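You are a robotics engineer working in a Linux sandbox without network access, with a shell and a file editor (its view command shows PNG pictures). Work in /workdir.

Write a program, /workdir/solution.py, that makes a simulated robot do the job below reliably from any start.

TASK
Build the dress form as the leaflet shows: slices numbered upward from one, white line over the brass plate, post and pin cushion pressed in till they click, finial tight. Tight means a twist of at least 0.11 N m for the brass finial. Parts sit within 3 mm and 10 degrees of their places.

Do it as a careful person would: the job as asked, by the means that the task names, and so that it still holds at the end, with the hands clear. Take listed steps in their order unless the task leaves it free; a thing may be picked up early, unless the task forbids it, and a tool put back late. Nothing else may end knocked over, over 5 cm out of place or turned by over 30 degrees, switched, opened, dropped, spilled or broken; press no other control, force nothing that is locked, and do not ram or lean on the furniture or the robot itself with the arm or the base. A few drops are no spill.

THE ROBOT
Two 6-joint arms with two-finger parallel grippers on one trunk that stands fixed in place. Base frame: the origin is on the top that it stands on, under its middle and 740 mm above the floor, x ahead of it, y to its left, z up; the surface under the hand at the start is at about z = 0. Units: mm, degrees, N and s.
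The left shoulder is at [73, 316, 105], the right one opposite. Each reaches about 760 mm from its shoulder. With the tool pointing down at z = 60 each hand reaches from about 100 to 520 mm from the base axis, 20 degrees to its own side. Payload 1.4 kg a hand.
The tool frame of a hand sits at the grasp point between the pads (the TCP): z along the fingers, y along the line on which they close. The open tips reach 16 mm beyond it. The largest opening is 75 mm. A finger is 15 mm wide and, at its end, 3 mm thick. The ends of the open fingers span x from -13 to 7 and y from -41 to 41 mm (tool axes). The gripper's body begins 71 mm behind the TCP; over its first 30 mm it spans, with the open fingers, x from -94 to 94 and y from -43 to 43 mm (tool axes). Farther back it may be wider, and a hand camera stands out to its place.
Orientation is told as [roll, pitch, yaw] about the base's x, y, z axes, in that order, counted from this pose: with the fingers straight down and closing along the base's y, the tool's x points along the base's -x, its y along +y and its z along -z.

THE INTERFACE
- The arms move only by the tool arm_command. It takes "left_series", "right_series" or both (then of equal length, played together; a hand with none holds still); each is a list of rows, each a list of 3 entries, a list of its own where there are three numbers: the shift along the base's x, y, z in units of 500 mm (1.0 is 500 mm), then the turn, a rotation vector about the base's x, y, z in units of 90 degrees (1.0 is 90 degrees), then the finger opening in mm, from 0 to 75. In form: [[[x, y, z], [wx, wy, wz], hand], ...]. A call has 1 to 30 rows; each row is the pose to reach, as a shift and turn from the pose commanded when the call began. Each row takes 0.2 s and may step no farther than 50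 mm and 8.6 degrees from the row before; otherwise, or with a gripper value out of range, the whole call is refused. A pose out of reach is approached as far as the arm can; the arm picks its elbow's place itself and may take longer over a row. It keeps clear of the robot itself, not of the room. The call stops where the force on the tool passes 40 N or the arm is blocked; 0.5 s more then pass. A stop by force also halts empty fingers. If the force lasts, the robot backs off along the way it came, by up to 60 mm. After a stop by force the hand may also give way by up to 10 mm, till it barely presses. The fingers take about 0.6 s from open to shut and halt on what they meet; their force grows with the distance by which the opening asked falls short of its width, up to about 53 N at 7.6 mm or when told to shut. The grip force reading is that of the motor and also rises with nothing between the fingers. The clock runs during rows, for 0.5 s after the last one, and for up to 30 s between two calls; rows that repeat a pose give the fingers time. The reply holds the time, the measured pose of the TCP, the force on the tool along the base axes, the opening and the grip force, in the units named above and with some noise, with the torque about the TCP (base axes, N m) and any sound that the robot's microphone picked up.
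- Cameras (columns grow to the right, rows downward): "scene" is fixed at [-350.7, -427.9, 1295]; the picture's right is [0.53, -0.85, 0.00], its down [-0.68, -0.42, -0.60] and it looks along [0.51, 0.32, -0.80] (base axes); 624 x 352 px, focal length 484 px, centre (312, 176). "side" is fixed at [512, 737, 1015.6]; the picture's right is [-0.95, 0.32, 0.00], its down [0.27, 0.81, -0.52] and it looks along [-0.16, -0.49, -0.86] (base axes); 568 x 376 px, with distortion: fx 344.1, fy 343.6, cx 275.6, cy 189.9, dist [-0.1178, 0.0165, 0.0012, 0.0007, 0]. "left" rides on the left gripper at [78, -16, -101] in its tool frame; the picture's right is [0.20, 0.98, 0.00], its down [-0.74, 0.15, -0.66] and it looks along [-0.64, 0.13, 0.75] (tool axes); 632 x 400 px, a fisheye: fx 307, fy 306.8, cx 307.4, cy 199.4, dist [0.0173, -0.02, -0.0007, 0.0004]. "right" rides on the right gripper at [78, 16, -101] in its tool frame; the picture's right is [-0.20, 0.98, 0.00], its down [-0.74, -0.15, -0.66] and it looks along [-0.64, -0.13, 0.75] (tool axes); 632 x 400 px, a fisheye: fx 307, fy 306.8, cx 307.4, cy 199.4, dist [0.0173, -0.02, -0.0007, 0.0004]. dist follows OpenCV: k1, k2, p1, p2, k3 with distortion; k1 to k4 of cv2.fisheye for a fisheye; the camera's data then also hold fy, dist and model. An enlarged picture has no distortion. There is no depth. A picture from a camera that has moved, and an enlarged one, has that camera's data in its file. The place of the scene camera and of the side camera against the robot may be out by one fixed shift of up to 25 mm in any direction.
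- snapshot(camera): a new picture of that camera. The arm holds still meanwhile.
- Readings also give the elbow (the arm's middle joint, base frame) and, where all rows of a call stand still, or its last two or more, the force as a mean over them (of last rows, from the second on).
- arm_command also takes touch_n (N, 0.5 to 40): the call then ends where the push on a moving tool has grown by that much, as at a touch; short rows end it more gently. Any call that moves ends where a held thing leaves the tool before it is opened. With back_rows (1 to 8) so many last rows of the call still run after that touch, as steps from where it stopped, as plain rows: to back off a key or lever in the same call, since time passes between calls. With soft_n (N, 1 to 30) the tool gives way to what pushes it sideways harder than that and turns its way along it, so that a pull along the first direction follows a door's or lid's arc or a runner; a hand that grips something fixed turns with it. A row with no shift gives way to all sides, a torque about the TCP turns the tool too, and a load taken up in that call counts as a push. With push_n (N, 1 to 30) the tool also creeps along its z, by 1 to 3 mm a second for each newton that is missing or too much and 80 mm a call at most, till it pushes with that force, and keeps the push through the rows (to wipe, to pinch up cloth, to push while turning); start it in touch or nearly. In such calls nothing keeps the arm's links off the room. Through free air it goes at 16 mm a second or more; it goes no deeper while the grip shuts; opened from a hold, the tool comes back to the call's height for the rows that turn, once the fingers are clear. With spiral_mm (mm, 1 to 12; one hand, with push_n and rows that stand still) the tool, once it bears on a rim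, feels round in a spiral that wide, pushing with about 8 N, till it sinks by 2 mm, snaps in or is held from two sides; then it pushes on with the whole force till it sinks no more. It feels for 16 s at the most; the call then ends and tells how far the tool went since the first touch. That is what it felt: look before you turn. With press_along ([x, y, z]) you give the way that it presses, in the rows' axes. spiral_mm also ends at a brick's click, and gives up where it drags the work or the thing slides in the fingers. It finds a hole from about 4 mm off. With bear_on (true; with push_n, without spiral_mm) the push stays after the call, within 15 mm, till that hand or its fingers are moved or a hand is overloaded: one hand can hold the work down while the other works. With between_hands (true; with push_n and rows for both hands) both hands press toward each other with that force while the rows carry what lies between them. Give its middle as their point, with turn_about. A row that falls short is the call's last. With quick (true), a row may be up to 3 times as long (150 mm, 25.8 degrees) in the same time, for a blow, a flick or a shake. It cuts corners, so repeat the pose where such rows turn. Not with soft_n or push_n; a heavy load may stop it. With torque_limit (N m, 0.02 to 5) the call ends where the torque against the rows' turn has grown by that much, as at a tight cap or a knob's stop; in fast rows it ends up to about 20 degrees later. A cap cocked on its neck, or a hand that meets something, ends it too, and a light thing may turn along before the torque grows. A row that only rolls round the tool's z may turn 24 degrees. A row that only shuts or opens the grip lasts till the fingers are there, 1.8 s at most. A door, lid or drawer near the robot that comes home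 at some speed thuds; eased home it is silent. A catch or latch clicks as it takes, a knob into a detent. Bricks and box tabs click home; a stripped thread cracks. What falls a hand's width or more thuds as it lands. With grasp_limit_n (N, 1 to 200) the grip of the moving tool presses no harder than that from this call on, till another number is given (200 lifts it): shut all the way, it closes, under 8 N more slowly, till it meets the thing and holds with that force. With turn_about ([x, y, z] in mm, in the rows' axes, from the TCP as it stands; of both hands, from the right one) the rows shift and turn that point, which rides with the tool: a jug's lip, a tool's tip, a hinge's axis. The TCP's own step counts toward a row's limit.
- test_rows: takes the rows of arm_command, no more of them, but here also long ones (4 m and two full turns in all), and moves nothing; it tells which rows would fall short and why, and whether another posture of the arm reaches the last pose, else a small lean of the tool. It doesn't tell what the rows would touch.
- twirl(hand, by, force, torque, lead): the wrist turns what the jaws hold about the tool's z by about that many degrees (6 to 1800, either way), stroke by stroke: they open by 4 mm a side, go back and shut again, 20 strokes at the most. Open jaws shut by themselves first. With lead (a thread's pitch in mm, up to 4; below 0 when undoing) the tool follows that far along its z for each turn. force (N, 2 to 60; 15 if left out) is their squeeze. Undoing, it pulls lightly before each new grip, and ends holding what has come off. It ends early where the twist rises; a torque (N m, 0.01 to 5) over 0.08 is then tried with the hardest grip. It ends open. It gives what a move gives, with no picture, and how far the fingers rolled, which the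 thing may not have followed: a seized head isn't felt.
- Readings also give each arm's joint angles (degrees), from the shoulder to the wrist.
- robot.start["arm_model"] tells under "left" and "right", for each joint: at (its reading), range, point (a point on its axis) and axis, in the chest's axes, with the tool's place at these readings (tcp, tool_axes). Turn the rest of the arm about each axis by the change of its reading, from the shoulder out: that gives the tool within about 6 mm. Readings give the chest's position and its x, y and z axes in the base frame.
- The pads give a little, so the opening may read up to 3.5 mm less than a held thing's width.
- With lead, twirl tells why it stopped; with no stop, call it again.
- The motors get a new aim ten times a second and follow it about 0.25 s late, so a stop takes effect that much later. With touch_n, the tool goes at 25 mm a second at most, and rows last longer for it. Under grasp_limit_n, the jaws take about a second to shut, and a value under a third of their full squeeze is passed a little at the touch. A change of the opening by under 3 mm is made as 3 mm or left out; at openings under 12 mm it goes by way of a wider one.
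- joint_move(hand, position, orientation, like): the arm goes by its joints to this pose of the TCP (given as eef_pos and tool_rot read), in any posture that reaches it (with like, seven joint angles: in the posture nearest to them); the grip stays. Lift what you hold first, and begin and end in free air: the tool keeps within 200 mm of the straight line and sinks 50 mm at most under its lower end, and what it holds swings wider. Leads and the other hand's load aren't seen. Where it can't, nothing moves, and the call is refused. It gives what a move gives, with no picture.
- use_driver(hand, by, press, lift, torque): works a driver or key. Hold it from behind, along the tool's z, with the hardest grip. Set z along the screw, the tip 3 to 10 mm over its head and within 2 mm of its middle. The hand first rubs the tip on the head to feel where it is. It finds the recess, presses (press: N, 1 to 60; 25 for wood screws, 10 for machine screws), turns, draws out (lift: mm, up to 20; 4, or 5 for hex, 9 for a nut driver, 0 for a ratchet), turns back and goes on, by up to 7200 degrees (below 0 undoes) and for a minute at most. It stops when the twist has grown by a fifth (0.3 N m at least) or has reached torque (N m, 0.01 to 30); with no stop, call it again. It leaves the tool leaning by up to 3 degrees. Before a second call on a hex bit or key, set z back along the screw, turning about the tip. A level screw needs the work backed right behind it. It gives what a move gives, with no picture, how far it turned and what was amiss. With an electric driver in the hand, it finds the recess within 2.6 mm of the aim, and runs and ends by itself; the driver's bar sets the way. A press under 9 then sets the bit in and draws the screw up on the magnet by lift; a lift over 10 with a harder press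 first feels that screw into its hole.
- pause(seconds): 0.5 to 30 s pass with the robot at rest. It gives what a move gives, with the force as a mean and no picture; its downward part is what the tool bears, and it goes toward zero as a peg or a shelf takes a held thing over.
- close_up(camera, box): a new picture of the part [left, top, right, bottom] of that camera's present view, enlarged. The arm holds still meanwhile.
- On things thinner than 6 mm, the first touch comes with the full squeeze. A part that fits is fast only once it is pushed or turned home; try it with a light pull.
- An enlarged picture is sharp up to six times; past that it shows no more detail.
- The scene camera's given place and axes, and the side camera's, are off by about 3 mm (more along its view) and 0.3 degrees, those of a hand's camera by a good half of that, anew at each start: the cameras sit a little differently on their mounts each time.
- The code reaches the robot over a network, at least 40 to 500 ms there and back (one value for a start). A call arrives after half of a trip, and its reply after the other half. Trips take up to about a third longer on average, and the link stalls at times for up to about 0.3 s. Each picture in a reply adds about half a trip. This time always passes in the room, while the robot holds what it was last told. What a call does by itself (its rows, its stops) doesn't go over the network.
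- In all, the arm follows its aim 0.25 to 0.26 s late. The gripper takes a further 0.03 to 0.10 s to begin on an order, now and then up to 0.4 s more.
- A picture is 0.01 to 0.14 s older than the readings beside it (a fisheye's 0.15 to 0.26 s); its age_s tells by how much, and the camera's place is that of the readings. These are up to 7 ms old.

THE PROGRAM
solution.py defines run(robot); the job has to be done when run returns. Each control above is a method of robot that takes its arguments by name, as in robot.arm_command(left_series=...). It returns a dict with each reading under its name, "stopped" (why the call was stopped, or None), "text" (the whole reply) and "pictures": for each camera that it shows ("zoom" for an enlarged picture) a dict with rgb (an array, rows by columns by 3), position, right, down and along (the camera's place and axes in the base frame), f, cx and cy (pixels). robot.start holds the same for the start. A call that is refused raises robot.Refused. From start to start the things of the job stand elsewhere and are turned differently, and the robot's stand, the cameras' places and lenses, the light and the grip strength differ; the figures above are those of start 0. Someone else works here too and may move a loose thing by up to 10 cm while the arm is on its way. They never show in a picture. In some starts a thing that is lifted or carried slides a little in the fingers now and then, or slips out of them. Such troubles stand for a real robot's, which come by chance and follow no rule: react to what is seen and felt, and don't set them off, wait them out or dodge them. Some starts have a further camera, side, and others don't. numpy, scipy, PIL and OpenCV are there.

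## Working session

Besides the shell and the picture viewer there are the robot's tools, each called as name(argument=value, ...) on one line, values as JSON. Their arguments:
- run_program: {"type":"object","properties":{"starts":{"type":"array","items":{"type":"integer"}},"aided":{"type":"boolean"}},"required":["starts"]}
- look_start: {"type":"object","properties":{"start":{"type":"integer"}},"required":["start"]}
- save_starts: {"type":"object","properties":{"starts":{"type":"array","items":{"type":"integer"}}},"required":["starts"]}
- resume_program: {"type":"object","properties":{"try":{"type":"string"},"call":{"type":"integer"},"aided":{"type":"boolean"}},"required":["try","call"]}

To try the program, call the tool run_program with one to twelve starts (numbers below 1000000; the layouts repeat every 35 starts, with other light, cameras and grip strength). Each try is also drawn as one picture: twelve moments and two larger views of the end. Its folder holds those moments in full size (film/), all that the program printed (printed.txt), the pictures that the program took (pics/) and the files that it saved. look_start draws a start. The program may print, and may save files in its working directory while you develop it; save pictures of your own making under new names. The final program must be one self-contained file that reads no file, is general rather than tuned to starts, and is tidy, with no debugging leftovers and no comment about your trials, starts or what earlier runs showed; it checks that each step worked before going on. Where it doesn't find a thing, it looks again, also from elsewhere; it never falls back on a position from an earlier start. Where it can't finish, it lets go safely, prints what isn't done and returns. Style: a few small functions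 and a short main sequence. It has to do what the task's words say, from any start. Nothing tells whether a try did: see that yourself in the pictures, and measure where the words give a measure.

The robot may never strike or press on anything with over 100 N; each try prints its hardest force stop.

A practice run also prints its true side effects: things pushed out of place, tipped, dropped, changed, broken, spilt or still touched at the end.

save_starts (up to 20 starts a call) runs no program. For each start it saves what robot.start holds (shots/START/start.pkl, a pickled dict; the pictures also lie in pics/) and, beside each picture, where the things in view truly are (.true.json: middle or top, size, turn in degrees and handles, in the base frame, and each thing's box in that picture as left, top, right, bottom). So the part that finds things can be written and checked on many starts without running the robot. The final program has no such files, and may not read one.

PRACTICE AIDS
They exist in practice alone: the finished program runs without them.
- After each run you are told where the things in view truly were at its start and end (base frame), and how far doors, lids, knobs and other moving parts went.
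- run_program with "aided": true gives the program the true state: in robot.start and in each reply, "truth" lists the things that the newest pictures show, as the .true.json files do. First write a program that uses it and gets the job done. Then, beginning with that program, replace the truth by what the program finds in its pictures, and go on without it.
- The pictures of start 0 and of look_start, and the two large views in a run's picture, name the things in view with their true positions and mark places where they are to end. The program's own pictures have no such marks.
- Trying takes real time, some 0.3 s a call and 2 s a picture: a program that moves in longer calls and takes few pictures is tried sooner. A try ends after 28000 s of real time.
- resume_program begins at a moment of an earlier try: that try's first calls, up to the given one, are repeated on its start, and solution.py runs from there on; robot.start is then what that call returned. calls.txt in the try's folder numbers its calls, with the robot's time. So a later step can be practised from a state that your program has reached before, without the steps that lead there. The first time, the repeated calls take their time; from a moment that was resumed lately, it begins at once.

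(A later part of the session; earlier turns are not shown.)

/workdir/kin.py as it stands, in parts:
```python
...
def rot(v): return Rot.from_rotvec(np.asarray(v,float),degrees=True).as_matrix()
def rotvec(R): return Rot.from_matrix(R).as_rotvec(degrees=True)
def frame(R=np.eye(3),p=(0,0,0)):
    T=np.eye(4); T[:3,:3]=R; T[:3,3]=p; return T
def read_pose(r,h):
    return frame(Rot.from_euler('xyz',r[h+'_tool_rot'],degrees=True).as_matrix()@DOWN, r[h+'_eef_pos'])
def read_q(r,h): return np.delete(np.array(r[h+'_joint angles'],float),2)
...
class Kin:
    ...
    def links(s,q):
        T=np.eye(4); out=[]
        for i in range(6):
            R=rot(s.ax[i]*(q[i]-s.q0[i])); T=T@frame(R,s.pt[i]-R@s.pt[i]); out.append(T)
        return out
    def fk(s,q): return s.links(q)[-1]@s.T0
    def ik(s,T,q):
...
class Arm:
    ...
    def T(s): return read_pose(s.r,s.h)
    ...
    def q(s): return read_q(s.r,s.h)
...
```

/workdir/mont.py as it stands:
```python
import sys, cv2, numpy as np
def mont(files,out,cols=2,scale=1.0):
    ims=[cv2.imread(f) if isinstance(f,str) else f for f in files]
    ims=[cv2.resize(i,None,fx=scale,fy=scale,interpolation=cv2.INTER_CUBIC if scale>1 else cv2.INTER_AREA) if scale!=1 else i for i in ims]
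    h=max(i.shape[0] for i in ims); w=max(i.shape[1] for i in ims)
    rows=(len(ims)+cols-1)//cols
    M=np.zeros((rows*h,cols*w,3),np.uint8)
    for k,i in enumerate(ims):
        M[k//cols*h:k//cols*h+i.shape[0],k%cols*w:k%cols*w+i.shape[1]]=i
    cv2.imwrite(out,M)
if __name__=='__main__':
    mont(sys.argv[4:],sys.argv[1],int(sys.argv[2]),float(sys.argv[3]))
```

run_program(starts=[0])

```text
start 0: the program ran to its end; ended at 289 s after 215 calls; force stops 0; side effects: none; picture: runs/005_start0/film.png
truly, at the start (base frame, mm): brass collar middle [584.0, 397.0, 5.0], turned -152.0 degrees; turned stem middle [600.0, -292.0, 15.0], turned 14.0 degrees; blue body slice middle [243.0, -68.0, 15.0], turned 54.0 degrees; pink body slice middle [332.0, 273.0, 15.0], turned -9.0 degrees; yellow body slice middle [367.0, -18.0, 15.0], turned 0.0 degrees; green body slice middle [367.0, 396.0, 15.0], turned 0.0 degrees; blue body slice middle [433.0, 593.0, 7.0], turned -63.0 degrees; pink body slice middle [508.0, -137.0, 15.0], turned 161.0 degrees; yellow body slice middle [136.0, 63.0, 7.0], turned 14.0 degrees; green body slice middle [367.0, 495.0, 15.0], turned 180.0 degrees; blue body slice middle [367.0, -120.0, 15.0], turned 0.0 degrees; pink body slice middle [142.0, 191.0, 7.0], turned -175.0 degrees; yellow body slice middle [262.0, -210.0, 15.0], turned 180.0 degrees; green body slice middle [463.0, 122.0, 7.0], turned 22.0 degrees; linen neck middle [324.0, -270.0, 14.0], turned 30.0 degrees; neck ring middle [457.0, 344.0, 12.0], turned -170.0 degrees
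truly, at the end (base frame, mm): brass collar middle [584.0, 397.0, 5.0], turned -152.0 degrees; turned stem middle [600.0, -292.0, 15.0], turned 14.0 degrees; blue body slice middle [243.0, -68.0, 15.0], turned 54.0 degrees; pink body slice middle [332.0, 273.0, 15.0], turned -9.0 degrees; yellow body slice middle [367.0, -18.0, 15.0], turned 0.0 degrees; green body slice middle [367.0, 396.0, 15.0], turned 0.0 degrees; blue body slice middle [433.0, 593.0, 7.0], turned -63.0 degrees; pink body slice middle [508.0, -137.0, 15.0], turned 161.0 degrees; yellow body slice middle [136.0, 63.0, 7.0], turned 14.0 degrees; green body slice middle [367.0, 495.0, 15.0], turned 180.0 degrees; blue body slice middle [367.0, -120.0, 15.0], turned 0.0 degrees; pink body slice middle [142.0, 191.0, 7.0], turned -175.0 degrees; yellow body slice middle [262.0, -210.0, 15.0], turned 180.0 degrees; green body slice middle [463.0, 122.0, 7.0], turned 22.0 degrees; linen neck middle [324.0, -270.0, 14.0], turned 30.0 degrees; neck ring middle [457.0, 344.0, 12.0], turned -170.0 degrees
.3] None
push15 250.2 [298.0, 138.4, 36.8] [0.0, 5.6, -0.9] [-6.8, -1.2, 1.0] None
pause 252.7 [298.0, 138.4, 36.8] [0.0, 5.6, -0.9] [-5.2, -0.8, 0.6] None
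push30 255.6 [309.5, 140.0, 42.3] [0.1, 10.1, -1.0] [-8.2, -0.1, 3.2] None
pause 258.1 [309.4, 140.0, 42.4] [0.1, 10.1, -1.0] [-7.5, -0.5, 4.0] None
back 259.6 [308.9, 140.3, 42.1] [-0.2, 9.0, -1.1] [-2.8, -1.1, 2.1] None
back 260.9 [308.0, 140.3, 40.8] [-0.2, 6.6, -0.9] [-2.6, -1.8, 3.8] None
back 262.3 [307.2, 140.3, 39.8] [-0.3, 4.5, -0.8] [-2.3, -0.9, 4.3] None
STOP stopped in row 12 (left hand): the force on the tool changed by as much as was asked; the commanded pose now lies on the row's line, as far along as the tool got
touch2 268.0 [215.4, 109.6, 17.6] [-0.5, -0.2, 0.2] [1.6, 0.7, 0.9] stopped in row 12 (left hand): the force on the tool changed by as much as was asked; the commanded pose now lies on the row's line, as far along as the tool got
pause 269.6 [215.6, 109.7, 17.6] [-0.5, -0.2, 0.2] [0.2, -0.5, 0.3] None
up 270.3 [215.1, 111.6, 35.7] [-0.2, 0.1, 0.4] [0.2, 0.4, -1.9] None
STOP stopped in row 10 (left hand): the force on the tool changed by as much as was asked; the commanded pose now lies on the row's line, as far along as the tool got
touch4 272.9 [215.5, 110.2, 17.7] [-0.5, -0.2, 0.2] [1.4, -2.0, 0.5] stopped in row 10 (left hand): the force on the tool changed by as much as was asked; the commanded pose now lies on the row's line, as far along as the tool got
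pause 274.4 [215.7, 110.7, 17.4] [-0.2, -0.4, 0.2] [-0.3, 0.3, 0.3] None
up 275.2 [214.6, 112.1, 35.5] [0.1, 0.0, 0.2] [0.7, -0.1, -0.3] None
STOP stopped in row 12 (left hand): the force on the tool changed by as much as was asked; the commanded pose now lies on the row's line, as far along as the tool got
touch8 278.2 [216.1, 109.8, 17.6] [-0.3, -0.3, 0.3] [1.4, -1.2, 0.7] stopped in row 12 (left hand): the force on the tool changed by as much as was asked; the commanded pose now lies on the row's line, as far along as the tool got
pause 279.7 [216.0, 110.1, 17.6] [-0.1, -0.4, 0.3] [-0.1, -0.5, -0.1] None
up 280.5 [215.3, 110.9, 35.0] [0.3, 0.0, 0.2] [0.4, 0.3, -0.6] None
press 283.9 [215.1, 110.1, 17.2] [-0.4, -0.4, 0.1] [2.1, 1.1, 18.0] None
pause 286.4 [215.1, 110.1, 17.2] [-0.4, -0.4, 0.1] [0.4, 2.9, 18.7] None
up 287.2 [215.1, 110.2, 17.5] [-0.4, -0.4, 0.1] [-0.4, 1.4, 10.1] None
up 287.9 [215.0, 110.5, 17.7] [-0.3, -0.4, 0.2] [0.3, 0.6, 0.8] None
up 289.1 [214.3, 111.2, 75.2] [0.3, 0.1, 0.2] [-0.6, -0.2, -1.0] None
```

```bash
cd /workdir; d=$(ls -d runs/* | tail -1); cut -c1-250 $d/printed.txt; python3 mont.py v/a.png 3 0.9 $(ls $d/pics/*zoom.png | tail -3) $(ls $d/pics/*left.png | sed -n 2,13p)
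```

```text
taken
pre 243.0 [281.3, 138.6, 35.7] [-0.3, -0.3, 0.0] [-0.3, -0.2, 0.5] None
push30 245.8 [297.1, 138.1, 35.1] [0.0, 2.6, -0.5] [-3.0, 0.0, 0.5] None
pause 248.4 [297.1, 138.1, 35.2] [0.0, 2.6, -0.7] [-2.4, -0.1, 1.3] None
push15 250.2 [298.0, 138.4, 36.8] [0.0, 5.6, -0.9] [-6.8, -1.2, 1.0] None
pause 252.7 [298.0, 138.4, 36.8] [0.0, 5.6, -0.9] [-5.2, -0.8, 0.6] None
push30 255.6 [309.5, 140.0, 42.3] [0.1, 10.1, -1.0] [-8.2, -0.1, 3.2] None
pause 258.1 [309.4, 140.0, 42.4] [0.1, 10.1, -1.0] [-7.5, -0.5, 4.0] None
back 259.6 [308.9, 140.3, 42.1] [-0.2, 9.0, -1.1] [-2.8, -1.1, 2.1] None
back 260.9 [308.0, 140.3, 40.8] [-0.2, 6.6, -0.9] [-2.6, -1.8, 3.8] None
back 262.3 [307.2, 140.3, 39.8] [-0.3, 4.5, -0.8] [-2.3, -0.9, 4.3] None
STOP stopped in row 12 (left hand): the force on the tool changed by as much as was asked; the commanded pose now lies on the row's line, as far along as the tool got
touch2 268.0 [215.4, 109.6, 17.6] [-0.5, -0.2, 0.2] [1.6, 0.7, 0.9] stopped in row 12 (left hand): the force on the tool changed by as much as was asked; the commanded pose now lies on the row's line, as far along as the tool got
pause 269.6 [215.6, 109.7, 17.6] [-0.5, -0.2, 0.2] [0.2, -0.5, 0.3] None
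up 270.3 [215.1, 111.6, 35.7] [-0.2, 0.1, 0.4] [0.2, 0.4, -1.9] None
STOP stopped in row 10 (left hand): the force on the tool changed by as much as was asked; the commanded pose now lies on the row's line, as far along as the tool got
touch4 272.9 [215.5, 110.2, 17.7] [-0.5, -0.2, 0.2] [1.4, -2.0, 0.5] stopped in row 10 (left hand): the force on the tool changed by as much as was asked; the commanded pose now lies on the row's line, as far along as the tool got
pause 274.4 [215.7, 110.7, 17.4] [-0.2, -0.4, 0.2] [-0.3, 0.3, 0.3] None
up 275.2 [214.6, 112.1, 35.5] [0.1, 0.0, 0.2] [0.7, -0.1, -0.3] None
STOP stopped in row 12 (left hand): the force on the tool changed by as much as was asked; the commanded pose now lies on the row's line, as far along as the tool got
touch8 278.2 [216.1, 109.8, 17.6] [-0.3, -0.3, 0.3] [1.4, -1.2, 0.7] stopped in row 12 (left hand): the force on the tool changed by as much as was asked; the commanded pose now lies on the row's line, as far along as the tool got
pause 279.7 [216.0, 110.1, 17.6] [-0.1, -0.4, 0.3] [-0.1, -0.5, -0.1] None
up 280.5 [215.3, 110.9, 35.0] [0.3, 0.0, 0.2] [0.4, 0.3, -0.6] None
press 283.9 [215.1, 110.1, 17.2] [-0.4, -0.4, 0.1] [2.1, 1.1, 18.0] None
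pause 286.4 [215.1, 110.1, 17.2] [-0.4, -0.4, 0.1] [0.4, 2.9, 18.7] None
up 287.2 [215.1, 110.2, 17.5] [-0.4, -0.4, 0.1] [-0.4, 1.4, 10.1] None
up 287.9 [215.0, 110.5, 17.7] [-0.3, -0.4, 0.2] [0.3, 0.6, 0.8] None
up 289.1 [214.3, 111.2, 75.2] [0.3, 0.1, 0.2] [-0.6, -0.2, -1.0] None
```

View /workdir/v/a.png

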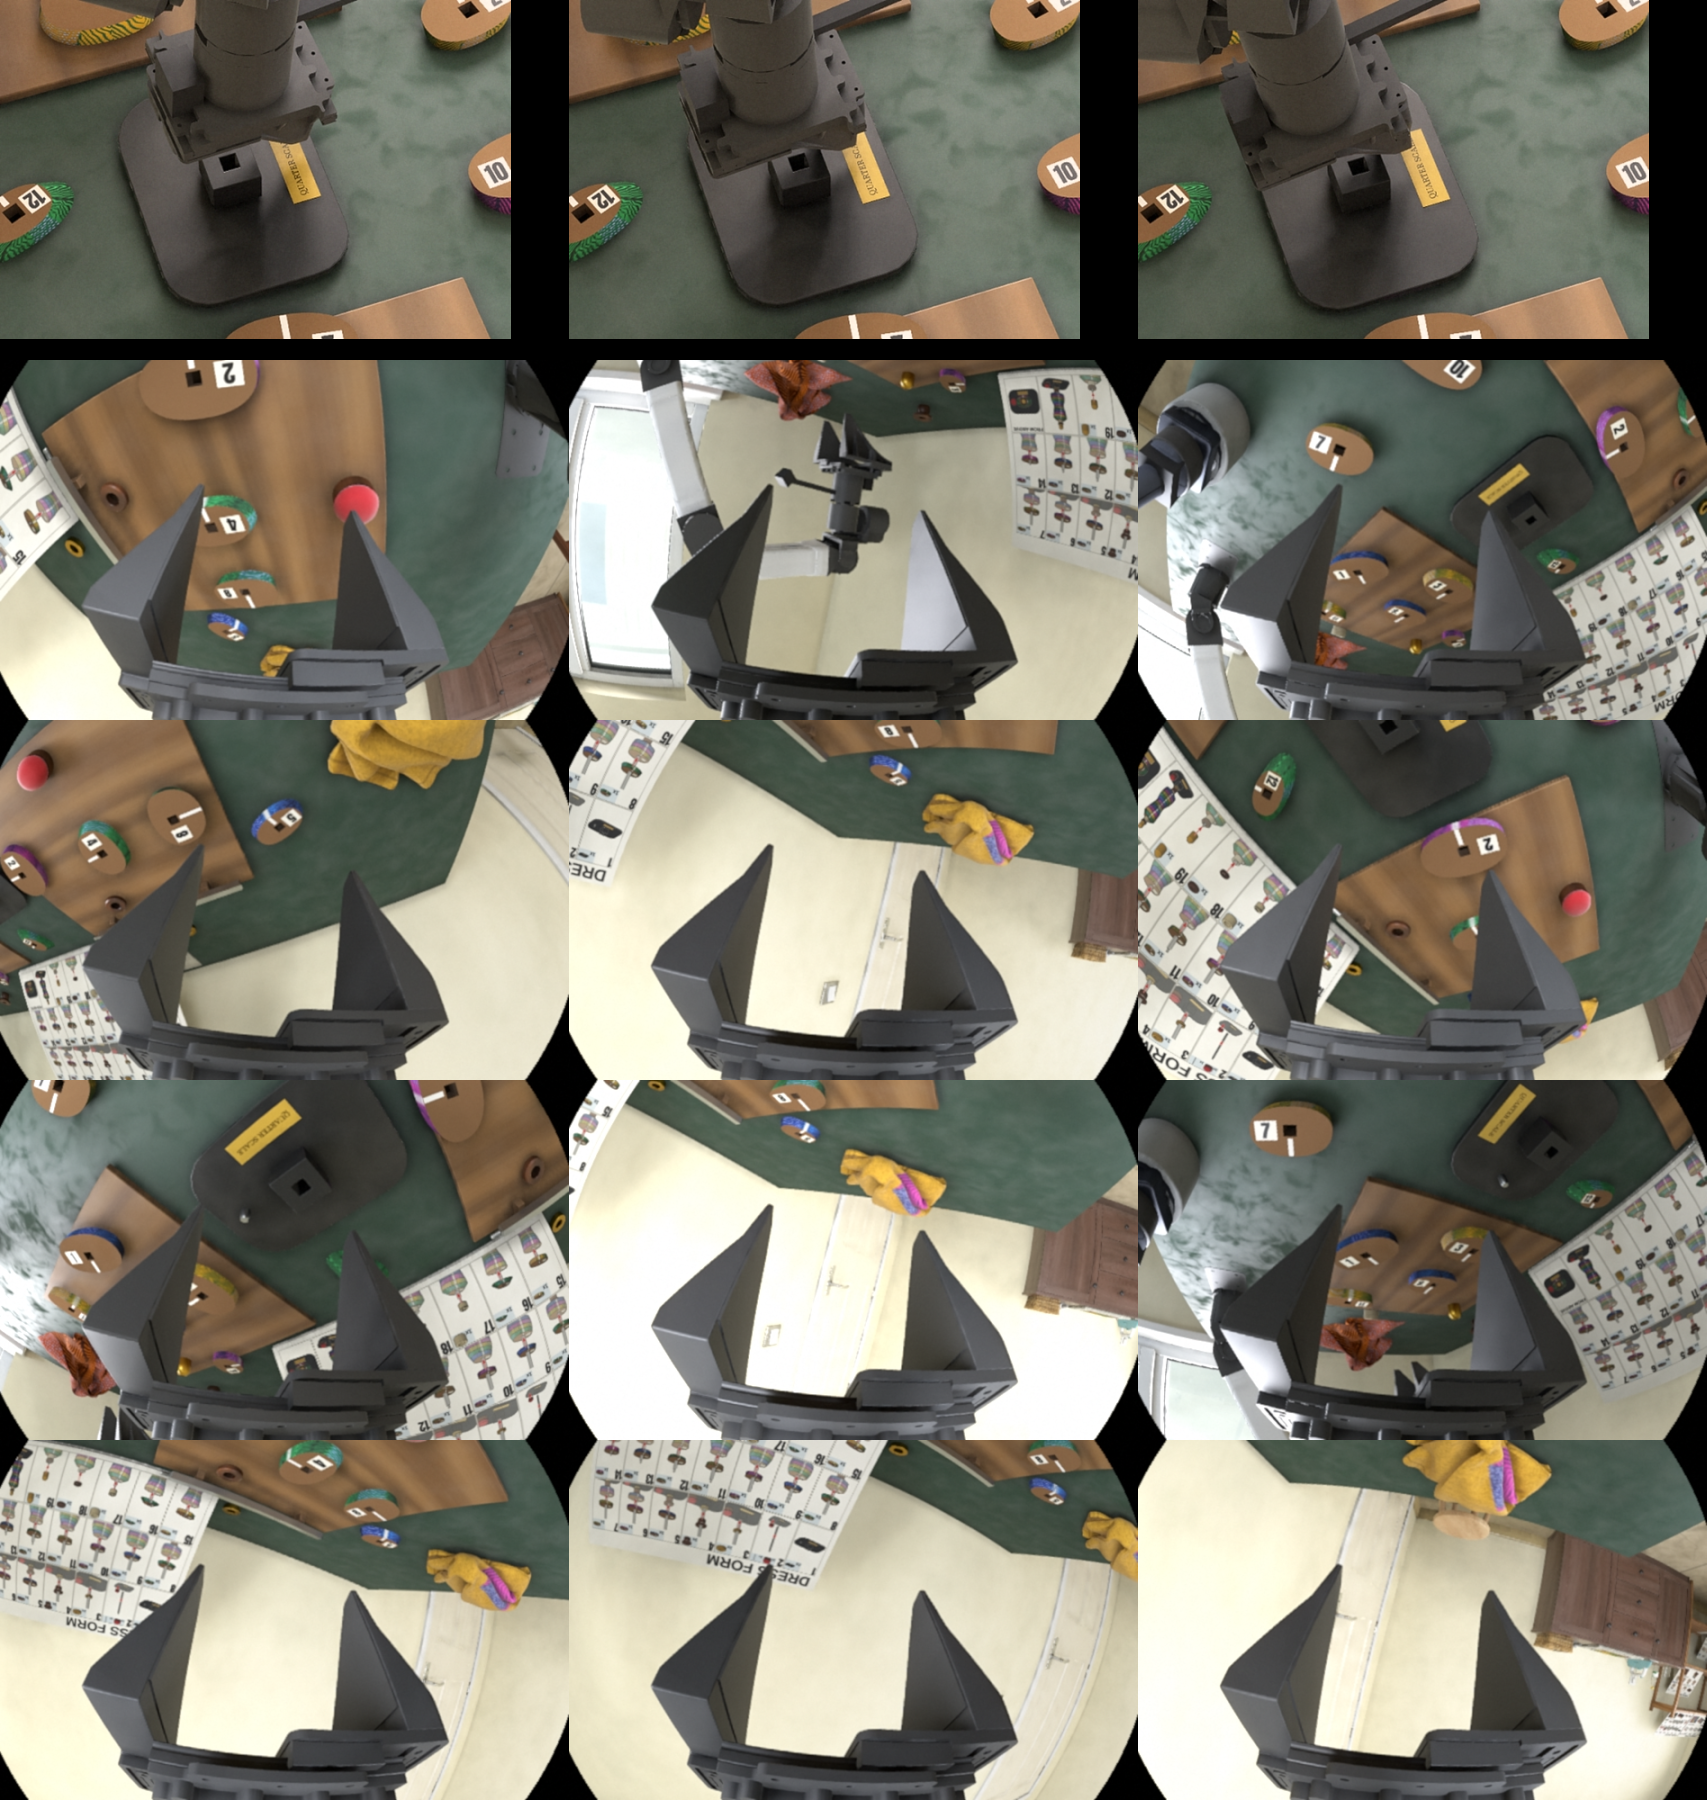

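```bash
cd /workdir
cat > sfm.py <<'EOF'
import pickle, sys, numpy as np, cv2, json
from scipy.optimize import least_squares
from scipy.sparse import lil_matrix
from kin import *
def rays(c,uv):
    uv=np.asarray(uv,float); x=(uv[...,0]+.5-c['cx'])/c['f']; y=(uv[...,1]+.5-c['cy'])/c.get('fy',c['f'])
    rd=np.hypot(x,y)+1e-12; th=rd.copy(); k=c['dist']
    for _ in range(8): th=rd/(1+k[0]*th**2+k[1]*th**4+k[2]*th**6+k[3]*th**8)
    return np.stack([np.sin(th)*x/rd,np.sin(th)*y/rd,np.cos(th)],-1)
def camT(c): return frame(Rot.from_matrix(np.array([c['right'],c['down'],c['along']]).T).as_matrix(),c['position'])
if __name__=='__main__':
    start,log=pickle.load(open(sys.argv[1]+'/log.pkl','rb')); h='left'
    pics=[s['pictures'][h] for r,s,T in log]
    G=np.array([cv2.cvtColor(p['rgb'],cv2.COLOR_RGB2GRAY) for p in pics])
    mask=np.full(G[0].shape,255,np.uint8)
    cv2.fillPoly(mask,[np.array([[215,130],[235,135],[205,325],[360,315],[380,160],[402,162],[505,325],[470,400],[140,400],[85,270]])],0)
    yy,xx=np.mgrid[:400,:632]; mask[np.hypot(xx-307,yy-199)>312]=0
    mask=cv2.erode(mask,np.ones((7,7)))
    sift=cv2.SIFT_create(1500,contrastThreshold=.015,enable_precise_upscale=True); F=[]
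    for g,p in zip(G,pics):
        k,d=sift.detectAndCompute(g,mask); d=np.sqrt(d/d.sum(1,keepdims=True))
        F.append((rays(p,[q.pt for q in k]),d))
    C=[camT(p) for p in pics]; M=[]
    for i in range(len(F)):
        for j in range(i):
            m=cv2.BFMatcher().knnMatch(F[i][1],F[j][1],k=2); m=np.array([(a.queryIdx,a.trainIdx) for a,b in m if a.distance<.72*b.distance])
            if len(m)<15: continue
            a,b=F[i][0][m[:,0]],F[j][0][m[:,1]]
            E,inl=cv2.findEssentialMat(a[:,:2]/a[:,2:],b[:,:2]/b[:,2:],np.eye(3),cv2.RANSAC,.999,.004)
            if inl is not None and inl.sum()>=15: M+=[((i,x),(j,y)) for x,y in m[inl[:,0]>0]]
    par={}
    def find(x):
        while par.setdefault(x,x)!=x: par[x]=par[par[x]]; x=par[x]
        return x
    for a,b in M: par[find(a)]=find(b)
    tr={}
    for x in list(par): tr.setdefault(find(x),[]).append(x)
    obs=[];X=[]
    for t in tr.values():
        ids=[i for i,_ in t]; t=[x for x in t if ids.count(x[0])==1]
        if len(t)<3: continue
        D=np.array([C[i][:3,:3]@F[i][0][k] for i,k in t]); O=np.array([C[i][:3,3] for i,k in t])
        A=np.eye(3)-D[:,:,None]*D[:,None,:]; x=np.linalg.solve(A.sum(0)+1e-6*np.eye(3),np.einsum('nij,nj->i',A,O))
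        V=x-O; n=np.linalg.norm(V,axis=1); ok=(V*D).sum(1)/n>np.cos(.12)
        if ok.sum()<3 or n.min()<80: continue
        obs+=[(i,len(X),*F[i][0][k]) for (i,k),o in zip(t,ok) if o]; X.append(x)
    obs=np.array(obs); X=np.array(X); print(len(X),len(obs),np.bincount(obs[:,0].astype(int),minlength=len(C)))
    pickle.dump((obs,X,np.array(C)),open(sys.argv[1]+'/tracks.pkl','wb'))
EOF
time python3 sfm.py runs/005_start0
cat > ba.py <<'EOF'
import pickle, sys, numpy as np, scipy.sparse as sp, scipy.sparse.linalg as spl
from kin import *
np.set_printoptions(precision=2,suppress=True,linewidth=170)
obs,X,C0=pickle.load(open(sys.argv[1]+'/tracks.pkl','rb'))
start,log=pickle.load(open(sys.argv[1]+'/log.pkl','rb'))
ci=obs[:,0].astype(int); pi=obs[:,1].astype(int); d=obs[:,2:]
e1=np.cross(d,[0,1,0]); e1/=np.linalg.norm(e1,axis=1)[:,None]; E=np.stack([e1,np.cross(d,e1)],1)
C=C0.copy(); n=len(C)
def skew(v): 
    S=np.zeros(v.shape+(3,)); S[...,0,1]=-v[...,2];S[...,0,2]=v[...,1];S[...,1,2]=-v[...,0]; return S-np.swapaxes(S,-1,-2)
for it in range(30):
    V=X[pi]-C[ci,:3,3]; L=np.linalg.norm(V,axis=1); W=np.einsum('nij,nkj->nik',E,C[ci,:3,:3])*307/L[:,None,None]
    r=np.einsum('nij,nj->ni',W,V); JX=W-r[:,:,None]*V[:,None,:]/L[:,None,None]**2
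    Jc=np.concatenate([-JX,JX@skew(V)*np.pi/180],2)
    sc=max(.7,15*.7**it); w=1/np.sqrt(1+(r**2).sum(1)/sc**2)/.4
    rows=np.arange(2*len(r)).reshape(-1,2,1)
    cols=np.concatenate([ci[:,None]*6+np.arange(6),6*n+pi[:,None]*3+np.arange(3)],1)[:,None,:]
    Jv=np.concatenate([Jc,JX],2)*w[:,None,None]
    J=sp.csr_matrix((Jv.ravel(),(np.broadcast_to(rows,Jv.shape).ravel(),np.broadcast_to(cols,Jv.shape).ravel())))
    dev=np.array([np.r_[c[:3,3]-c0[:3,3],rotvec(c[:3,:3]@c0[:3,:3].T)] for c,c0 in zip(C,C0)])
    pw=np.r_[np.tile([1/15**2]*3+[1/4**2]*3,n),np.full(3*len(X),1e-7)]
    g=J.T@(r*w[:,None]).ravel(); g[:6*n]+=pw[:6*n]*dev.ravel()
    s=spl.spsolve((J.T@J+sp.diags(pw)).tocsc(),-g)
    for i in range(n): C[i,:3,3]+=s[6*i:6*i+3]; C[i,:3,:3]=rot(s[6*i+3:6*i+6])@C[i,:3,:3]
    X=X+s[6*n:].reshape(-1,3)
err=np.linalg.norm(r,axis=1); print('median px',np.median(err),(err<1.5).mean())
cnt=np.bincount(ci[err<1.5],minlength=n)
pickle.dump((C,X,cnt,err),open(sys.argv[1]+'/ba.pkl','wb'))
for i in range(n):
    if cnt[i]>60: print(i,cnt[i],read_q(log[i][0],'left').round(),dev[i])
EOF
time python3 ba.py runs/005_start0
```

```text
2576 19050 [165 373 330  82 195 277 296 136 428 355 329  85 339 334 553  58  69 319
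 472 556 183 522 304 144 454 178 309 419 482 152 325 133 173 182 456 426
 424 279 212 190 423 379 491 487 247 327 378 460 430 507 374 126 247 439
 389  53 172 584 484 355]
median px 0.2560524731013838 0.9246719160104987
0 137 [-16.  -3. 112.  71.  90.  44.] [ 2.17  4.53 -3.35  2.05 -0.76  1.28]
1 357 [ 44. -21. 105.  44.  71. -14.] [-10.59  -0.6    0.88  -1.82   3.09   0.03]
2 302 [ 54.  -7. 106.  81.  90. -10.] [-8.91 -1.15 -5.55 -1.4   0.91  1.79]
4 184 [ -6. -21. 112.  53. 119.  33.] [ 5.79  0.73  3.77 -0.48 -2.54  0.16]
5 261 [12.  8. 92. 80. 90. 55.] [-1.76  1.98 -8.39  0.48 -0.52  1.7 ]
6 276 [ 35.  16.  91.  74.  90. -21.] [-13.59  -1.87 -10.55  -0.69  -0.09   1.76]
7 123 [-12. -45. 125.  64. 120.  34.] [ 8.63  5.32  9.5   0.45 -3.28 -0.13]
8 402 [ 56. -10. 114.  62.  94. -23.] [-13.76   0.13  -4.82  -2.11   1.57   1.57]
9 325 [ -2. -44. 132.  49. 104.  14.] [ 4.21  2.93  8.72 -1.19 -1.69 -0.19]
10 314 [ 16. -31. 115.  45. 113.  18.] [ 1.06 -1.6   4.25 -2.64 -1.1  -0.48]
11 81 [-33.  -1.  86.  57. 118.  31.] [10.09 -1.25  3.48  2.02 -2.95 -0.43]
12 315 [ 10. -48. 123.  50.  95.   4.] [ 2.18  0.48  8.21 -2.47 -1.1  -0.37]
13 303 [-64. -33. 105.  84.  51. -55.] [12.01  9.39 10.35  1.84  0.48  0.28]
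14 520 [ 17. -16.  97.  71.  78. -22.] [ 0.15 -4.14 -1.71 -1.14  0.51  0.92]
16 63 [-12.  -8. 112.  77.  90.  82.] [ 0.79  7.35 -2.83  1.81 -0.82  1.59]
17 308 [10.  8. 89. 84. 90. 59.] [-0.23  1.82 -8.81  0.62 -0.53  1.79]
18 455 [ 46.   4.  84.  70.  70. -40.] [-14.54  -1.19  -8.2   -0.93   2.14   1.19]
19 532 [ 42.  -3.  84.  74.  73. -32.] [-10.46  -4.38  -6.2   -1.25   2.04   0.79]
20 173 [ 39.  -3. 106.  78.  90.  77.] [-4.57  5.77 -3.33 -0.77  0.37  1.46]
21 487 [ 22. -24. 105.  70.  83. -13.] [ 0.11 -3.43  0.21 -1.48  0.52  0.81]
22 276 [ 37. -38. 101.  65. 111.  16.] [ 1.99 -2.88  4.62 -3.87  0.4  -0.45]
23 133 [-35.  -6. 108.  49.  99.  14.] [ 7.51  1.8   3.64  1.77 -1.86  0.55]
24 430 [ 42. -36. 111.  51.  98.   6.] [-3.62 -2.27  4.62 -3.48  2.   -0.36]
25 153 [-37.  12.  92.  76.  90. -36.] [ 8.24 -2.79  0.74  3.06 -0.56  1.35]
26 292 [  8. -29. 123.  35. 114.  18.] [ 0.52 -0.95  4.64 -2.06 -1.67 -0.47]
27 368 [  4. -59. 133.  52.  74. -12.] [ 0.81  2.16 11.44 -1.66 -0.27 -0.46]
28 448 [ 47. -42. 108.  68.  88.  -1.] [-1.98 -2.06  6.39 -3.52  2.26  0.31]
29 130 [ -5.  -2. 104.  77.  90. -42.] [ 0.6  -5.04 -3.55  1.2  -1.17  1.4 ]
30 300 [ 17. -28. 106.  75. 127.  49.] [ 6.69 -0.79  4.01 -2.   -1.99  0.34]
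31 124 [-40.  -1.  86.  65.  97.  13.] [10.93  0.76  1.77  2.07 -1.82  0.56]
32 147 [45.  5. 94. 68. 99. 86.] [-8.4   6.63 -3.63 -1.99  0.96  1.44]
33 162 [ -2.   1. 108.  71.  91.  69.] [-1.46  4.81 -4.73  1.27 -0.78  1.43]
34 429 [ 20. -23. 122.  28.  83.  -5.] [-7.51 -2.12  2.64 -2.35  1.02 -0.11]
35 397 [42.  5. 93. 81. 90.  6.] [-7.47 -1.25 -8.4  -0.95  0.34  1.74]
36 399 [ 8. -1. 88. 66. 99. 16.] [ 0.51 -4.15 -4.58 -1.18 -0.93  0.56]
37 256 [-39. -25. 121.  42.  50. -35.] [ 3.66  1.46  9.67  0.28  0.3  -0.43]
38 191 [  3.  -0. 109.  71.  90.  64.] [-1.37  5.04 -4.77  0.86 -0.72  1.64]
39 175 [-33. -13. 108.  56.  94.   7.] [ 8.37  2.31  3.43  1.49 -1.68  0.56]
40 378 [ -0.  -4. 104.  49.  85.  -9.] [-2.01 -3.14 -1.39 -0.65 -0.39  0.91]
41 348 [  1. -28. 114.  42.  68. -17.] [-1.58 -2.07  3.59 -1.39  0.61 -0.17]
42 460 [ 44.   7.  93.  69. 100. -13.] [-12.26  -2.12  -9.81  -2.01   0.6    1.43]
43 447 [  6. -31. 102.  79.  94.   6.] [ 8.52 -0.39  2.67 -1.05 -0.83  0.63]
44 222 [ -7. -14. 111.  82.  90.  25.] [ 5.87  2.88 -3.16  1.59 -0.95  1.36]
45 308 [ 52.  -2. 106.  77.  90. -23.] [-12.39   0.24  -7.14  -1.28   0.64   1.82]
46 338 [ -0.  -7. 108.  51. 100.  17.] [ 0.75 -2.   -0.83 -0.66 -1.33  0.55]
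47 418 [  2. -42. 119.  54.  60. -23.] [ 0.46  0.17  6.45 -1.15  0.95 -0.16]
48 401 [ 42. -17.  99.  62.  61. -33.] [-9.94 -1.1  -1.81 -1.09  2.75  0.56]
49 473 [  8. -22. 102.  76.  71. -37.] [ 2.09 -3.94  0.11 -0.52  0.46  0.8 ]
50 339 [ 18. -27. 127.  47. 122.  40.] [-0.09  0.95  5.21 -2.21 -1.65  0.3 ]
51 114 [-25. -10.  95.  52. 104.  14.] [ 9.2  -2.04  2.56  0.63 -2.37 -0.16]
52 223 [-27.   9.  77.  82.  82.  14.] [ 8.12 -1.84 -4.38  1.75 -0.48  1.13]
53 418 [ 26. -26. 102.  64.  50. -37.] [-5.29 -1.37  2.24 -0.74  2.52  0.13]
54 360 [ 22.  22.  71.  74.  82. -12.] [ -9.52  -6.16 -10.94  -0.58   0.42   1.15]
56 160 [-46. -26. 116.  40.  63. -20.] [ 7.33  1.48 10.03  0.6  -0.65 -0.54]
57 554 [ 33.  -8.  92.  71.  72. -33.] [-7.18 -4.23 -4.7  -1.16  1.55  1.1 ]
58 450 [ 17.  -8.  95.  65. 100.  18.] [-0.3  -3.27 -3.02 -1.68 -0.47  0.59]
59 326 [ -6. -13. 104.  77.  81.  47.] [ 4.58  2.87 -2.56  0.86 -0.22  1.17]
real	0m37.233s
user	0m47.058s
sys	0m0.889s

real	1m33.704s
user	1m30.657s
sys	0m3.219s
```

```bash
cd /workdir; cat > fitm.py <<'EOF'
import pickle, sys, numpy as np
from scipy.optimize import least_squares
from kin import *
np.set_printoptions(precision=2,suppress=True,linewidth=170)
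obs,_,C0=pickle.load(open(sys.argv[1]+'/tracks.pkl','rb'))
C,X,cnt,err=pickle.load(open(sys.argv[1]+'/ba.pkl','rb'))
start,log=pickle.load(open(sys.argv[1]+'/log.pkl','rb'))
K=Kin(start,'left')
Q=np.array([K.ik(read_pose(r,'left'),read_q(r,'left')) for r,s,T in log])
M=[np.linalg.inv(K.fk(q))@c for q,c in zip(Q,C0)]; print('mount',np.mean(M,0)[:3].round(4).tolist(),np.std(M,0)[:3,3]); M=frame(Rot.from_matrix(np.mean(M,0)[:3,:3]).as_matrix(),np.mean(M,0)[:3,3])
T0=K.T0
com=[(1,(K.pt[1]+K.pt[2])/2,1.3),(2,(K.pt[2]+K.pt[3])/2,.95),(3,(T0@[-44,0,-190,1])[:3]*.5+K.pt[4]*.5,.46),(4,(T0@[-44,0,-160,1])[:3],.35),(5,(T0@[-42,0,-90,1])[:3],.7)]
def tau(q):
    L=K.links(q); t=np.zeros(6)
    for k,p,m in com:
        P=L[k][:3,:3]@p+L[k][:3,3]
        for i in range(k+1):
            a=L[i][:3,:3]@K.ax[i]; o=L[i][:3,:3]@K.pt[i]+L[i][:3,3]; t[i]+=a@np.cross(P-o,[0,0,-9.81*m])/1000
    return t
TAU=np.array([tau(q) for q in Q]); DIR=np.sign(np.diff(Q,axis=0,prepend=Q[:1]))
use=[i for i in range(len(Q)) if cnt[i]>100]
def model(x,i,flags):
    dq=x[13:19].copy()
    if 'g' in flags: dq+=x[19:25]*TAU[i]
    if 'd' in flags: dq+=x[25:31]*DIR[i]
    if 's' in flags: dq+=x[31:37]*np.tanh(TAU[i]/.05)
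    if 'k' in flags: dq+=x[37:43]*(Q[i]-Q.mean(0))/100
    return K.fk(Q[i]+dq)@M@frame(rot(x[7:10]),x[10:13])
def res(x,flags,raw=False):
    out=[]
    for i in use:
        P=model(x,i,flags); G=rot(x[:3]); out.append(np.r_[(G@C[i][:3,3])*(1+x[6]/100)+x[3:6]-P[:3,3],rotvec(G@C[i][:3,:3]@P[:3,:3].T)])
    out=np.array(out)
    if raw: return out
    return np.r_[(out/[1,1,1,.2,.2,.2]).ravel(),x[7:10]/.3,x[10:13]/2,x[13:]/5]
for flags in ['','g','gd','gs','gds','gdsk']:
    s=least_squares(res,np.zeros(43),args=(flags,),loss='soft_l1'); x=s.x; R=res(x,flags,True)
    print(flags,'rms',np.sqrt((R**2).mean(0)),'max',np.abs(R).max(0)); print('  glob',x[:7],'mount',x[7:13],'\n  off',x[13:19],'g',x[19:25],'\n  d',x[25:31],'s',x[31:37],'k',x[37:43])
print(TAU.min(0),TAU.max(0))
EOF
time python3 fitm.py runs/005_start0
```

```text
mount [[0.2022, -0.7392, -0.6424, 77.3297], [0.9793, 0.1521, 0.1333, -17.2498], [-0.0009, -0.656, 0.7547, -100.7907]] [0.28 0.35 0.32]
 rms [0.51 0.63 0.68 0.17 0.19 0.19] max [2.09 2.11 1.8  0.78 0.68 0.45]
  glob [ -1.69  -2.5    1.68  20.17 -31.82  -9.42   3.97] mount [-0.06  0.18  0.08  0.61  0.84  0.05] 
  off [ 0.5   0.27 -0.32 -3.27 -0.64  3.71] g [0. 0. 0. 0. 0. 0.] 
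  d [0. 0. 0. 0. 0. 0.] s [0. 0. 0. 0. 0. 0.] k [0. 0. 0. 0. 0. 0.]
g rms [0.48 0.61 0.71 0.13 0.14 0.19] max [1.91 2.01 2.07 0.61 0.46 0.52]
  glob [ -1.69  -2.48   1.89  21.04 -32.07 -11.1    3.99] mount [-0.14  0.17  0.08  0.59  0.1   0.69] 
  off [ 0.28 -0.04 -0.99 -3.44 -0.68  3.7 ] g [ 0.    0.06  0.17  0.11  0.76 -0.06] 
  d [0. 0. 0. 0. 0. 0.] s [0. 0. 0. 0. 0. 0.] k [0. 0. 0. 0. 0. 0.]
gd rms [0.45 0.59 0.72 0.12 0.15 0.13] max [1.98 1.82 2.15 0.58 0.43 0.41]
  glob [ -1.7   -2.46   1.91  21.45 -32.02 -10.76   3.92] mount [-0.15  0.17  0.08  0.6   0.19  0.68] 
  off [ 0.27  0.04 -1.   -3.41 -0.68  3.72] g [-0.    0.05  0.17  0.07  0.75 -0.47] 
  d [-0.11 -0.    0.   -0.03 -0.03  0.  ] s [0. 0. 0. 0. 0. 0.] k [0. 0. 0. 0. 0. 0.]
gs rms [0.46 0.57 0.72 0.12 0.11 0.18] max [1.67 1.83 2.4  0.48 0.36 0.49]
  glob [ -1.69  -2.48   1.93  21.28 -31.9  -11.53   3.94] mount [-0.14  0.18  0.09  0.53  0.16  0.66] 
  off [ 0.22 -0.23 -0.18 -3.63 -0.69  3.68] g [ 0.    0.04  0.09  0.17  0.3  -0.01] 
  d [0. 0. 0. 0. 0. 0.] s [ 0.    0.23 -0.18  0.01  0.07 -0.11] k [0. 0. 0. 0. 0. 0.]
gds rms [0.44 0.55 0.72 0.11 0.1  0.13] max [1.74 1.32 2.47 0.51 0.35 0.4 ]
  glob [ -1.7   -2.46   1.9   21.42 -31.82 -11.12   3.87] mount [-0.15  0.18  0.09  0.55  0.25  0.67] 
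  off [ 0.27 -0.14 -0.21 -3.83 -0.7   3.7 ] g [ 0.    0.03  0.09  0.1   0.47 -0.04] 
  d [-0.11  0.01  0.   -0.03 -0.03  0.  ] s [ 0.    0.23 -0.21  0.28  0.04 -0.79] k [0. 0. 0. 0. 0. 0.]
gdsk rms [0.43 0.51 0.71 0.11 0.11 0.12] max [1.64 1.54 2.22 0.43 0.33 0.34]
  glob [ -1.69  -2.48   2.1   23.17 -30.25  -8.84   3.33] mount [-0.15  0.18  0.08  0.54  0.75  0.94] 
  off [ 0.07  0.05 -0.29 -3.52 -0.69  3.69] g [ 0.   -0.07  0.12 -0.17  1.01 -0.04] 
  d [-0.1   0.01  0.01 -0.02 -0.04 -0.02] s [ 0.    0.21 -0.29  0.34  0.04 -0.75] k [-0.13  0.78 -0.76 -0.95  0.37  0.05]
[ 0.   -1.35  4.86  0.05 -0.28 -0.  ] [0.   8.21 6.21 1.34 0.31 0.  ]
real	0m30.961s
user	0m42.864s
sys	0m0.064s
```

```bash
cd /workdir
python3 - <<'EOF'
import pickle, numpy as np, cv2
from kin import *
from sfm import camT
from mont import mont
np.set_printoptions(precision=2,suppress=True,linewidth=170)
ims=[]
for s in range(20):
    d=pickle.load(open(f'shots/{s}/start.pkl','rb'))
    o=[]
    for h in ('left','right'):
        M=np.linalg.inv(read_pose(d,h))@camT(d['pictures'][h]); o+=list(M[:3,3])+list(M[:3,2]*57.3)
    print(s,np.array(o))
    if s<12: ims.append(cv2.resize(d['pictures']['left']['rgb'][125:205,190:420,::-1],None,fx=2.5,fy=2.5,interpolation=cv2.INTER_CUBIC))
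for i in ims:
    cv2.drawMarker(i,(85,35),(0,0,255),0,10);cv2.drawMarker(i,(502,105),(0,0,255),0,10)
mont(ims,'v/a.png',3)
EOF
```

```text
0 [  77.24  -17.73 -100.82  -36.76    7.69   43.27   77.7    16.13 -101.45  -36.77   -7.59   43.29]
1 [  77.17  -17.22 -101.11  -36.8     7.58   43.26   77.79   16.42 -101.27  -36.84   -7.66   43.21]
2 [  77.37  -17.25 -100.81  -36.88    7.76   43.16   77.88   16.43 -101.11  -36.85   -7.52   43.23]
3 [  77.39  -17.46 -100.51  -36.84    7.63   43.22   77.86   16.23 -101.28  -36.83   -7.67   43.22]
4 [  77.27  -17.33 -100.99  -36.81    7.66   43.24   77.97   16.3  -101.31  -36.83   -7.64   43.23]
5 [  77.32  -17.23 -100.62  -36.82    7.56   43.25   77.76   16.53 -101.44  -36.83   -7.7    43.22]
6 [  77.29  -17.32 -101.09  -36.84    7.66   43.21   77.62   16.7  -101.62  -36.91   -7.63   43.16]
7 [  77.45  -17.17 -100.79  -36.85    7.67   43.2    77.81   16.26 -101.25  -36.88   -7.61   43.19]
8 [  77.18  -17.12 -101.02  -36.81    7.69   43.23   77.76   16.23 -101.18  -36.87   -7.61   43.2 ]
9 [  77.24  -17.13 -100.98  -36.85    7.64   43.21   77.91   16.23 -101.27  -36.87   -7.66   43.19]
10 [  77.52  -17.13 -100.63  -36.83    7.62   43.23   77.58   16.35 -101.45  -36.77   -7.64   43.28]
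11 [  77.33  -17.15 -100.78  -36.82    7.67   43.23   77.97   16.16 -101.18  -36.82   -7.67   43.23]
12 [  77.27  -17.53 -100.88  -36.87    7.57   43.21   78.02   15.87 -101.45  -36.81   -7.7    43.24]
13 [  77.55  -16.93 -100.74  -36.88    7.51   43.21   77.77   16.67 -101.35  -36.86   -7.74   43.18]
14 [  77.21  -17.16 -100.81  -36.86    7.63   43.2    77.95   16.23 -101.28  -36.85   -7.63   43.21]
15 [  77.44  -17.6  -100.74  -36.81    7.77   43.21   77.89   16.32 -101.47  -36.81   -7.55   43.26]
16 [  77.31  -17.15 -100.67  -36.81    7.6    43.25   77.78   16.15 -101.34  -36.75   -7.61   43.3 ]
17 [  77.55  -17.35 -100.77  -36.82    7.59   43.24   77.93   16.18 -101.47  -36.88   -7.66   43.18]
18 [  77.13  -17.32 -100.62  -36.91    7.66   43.16   77.83   16.55 -101.32  -36.92   -7.66   43.14]
19 [  77.07  -17.4  -100.92  -36.85    7.59   43.21   77.91   16.28 -101.27  -36.88   -7.6    43.19]
```

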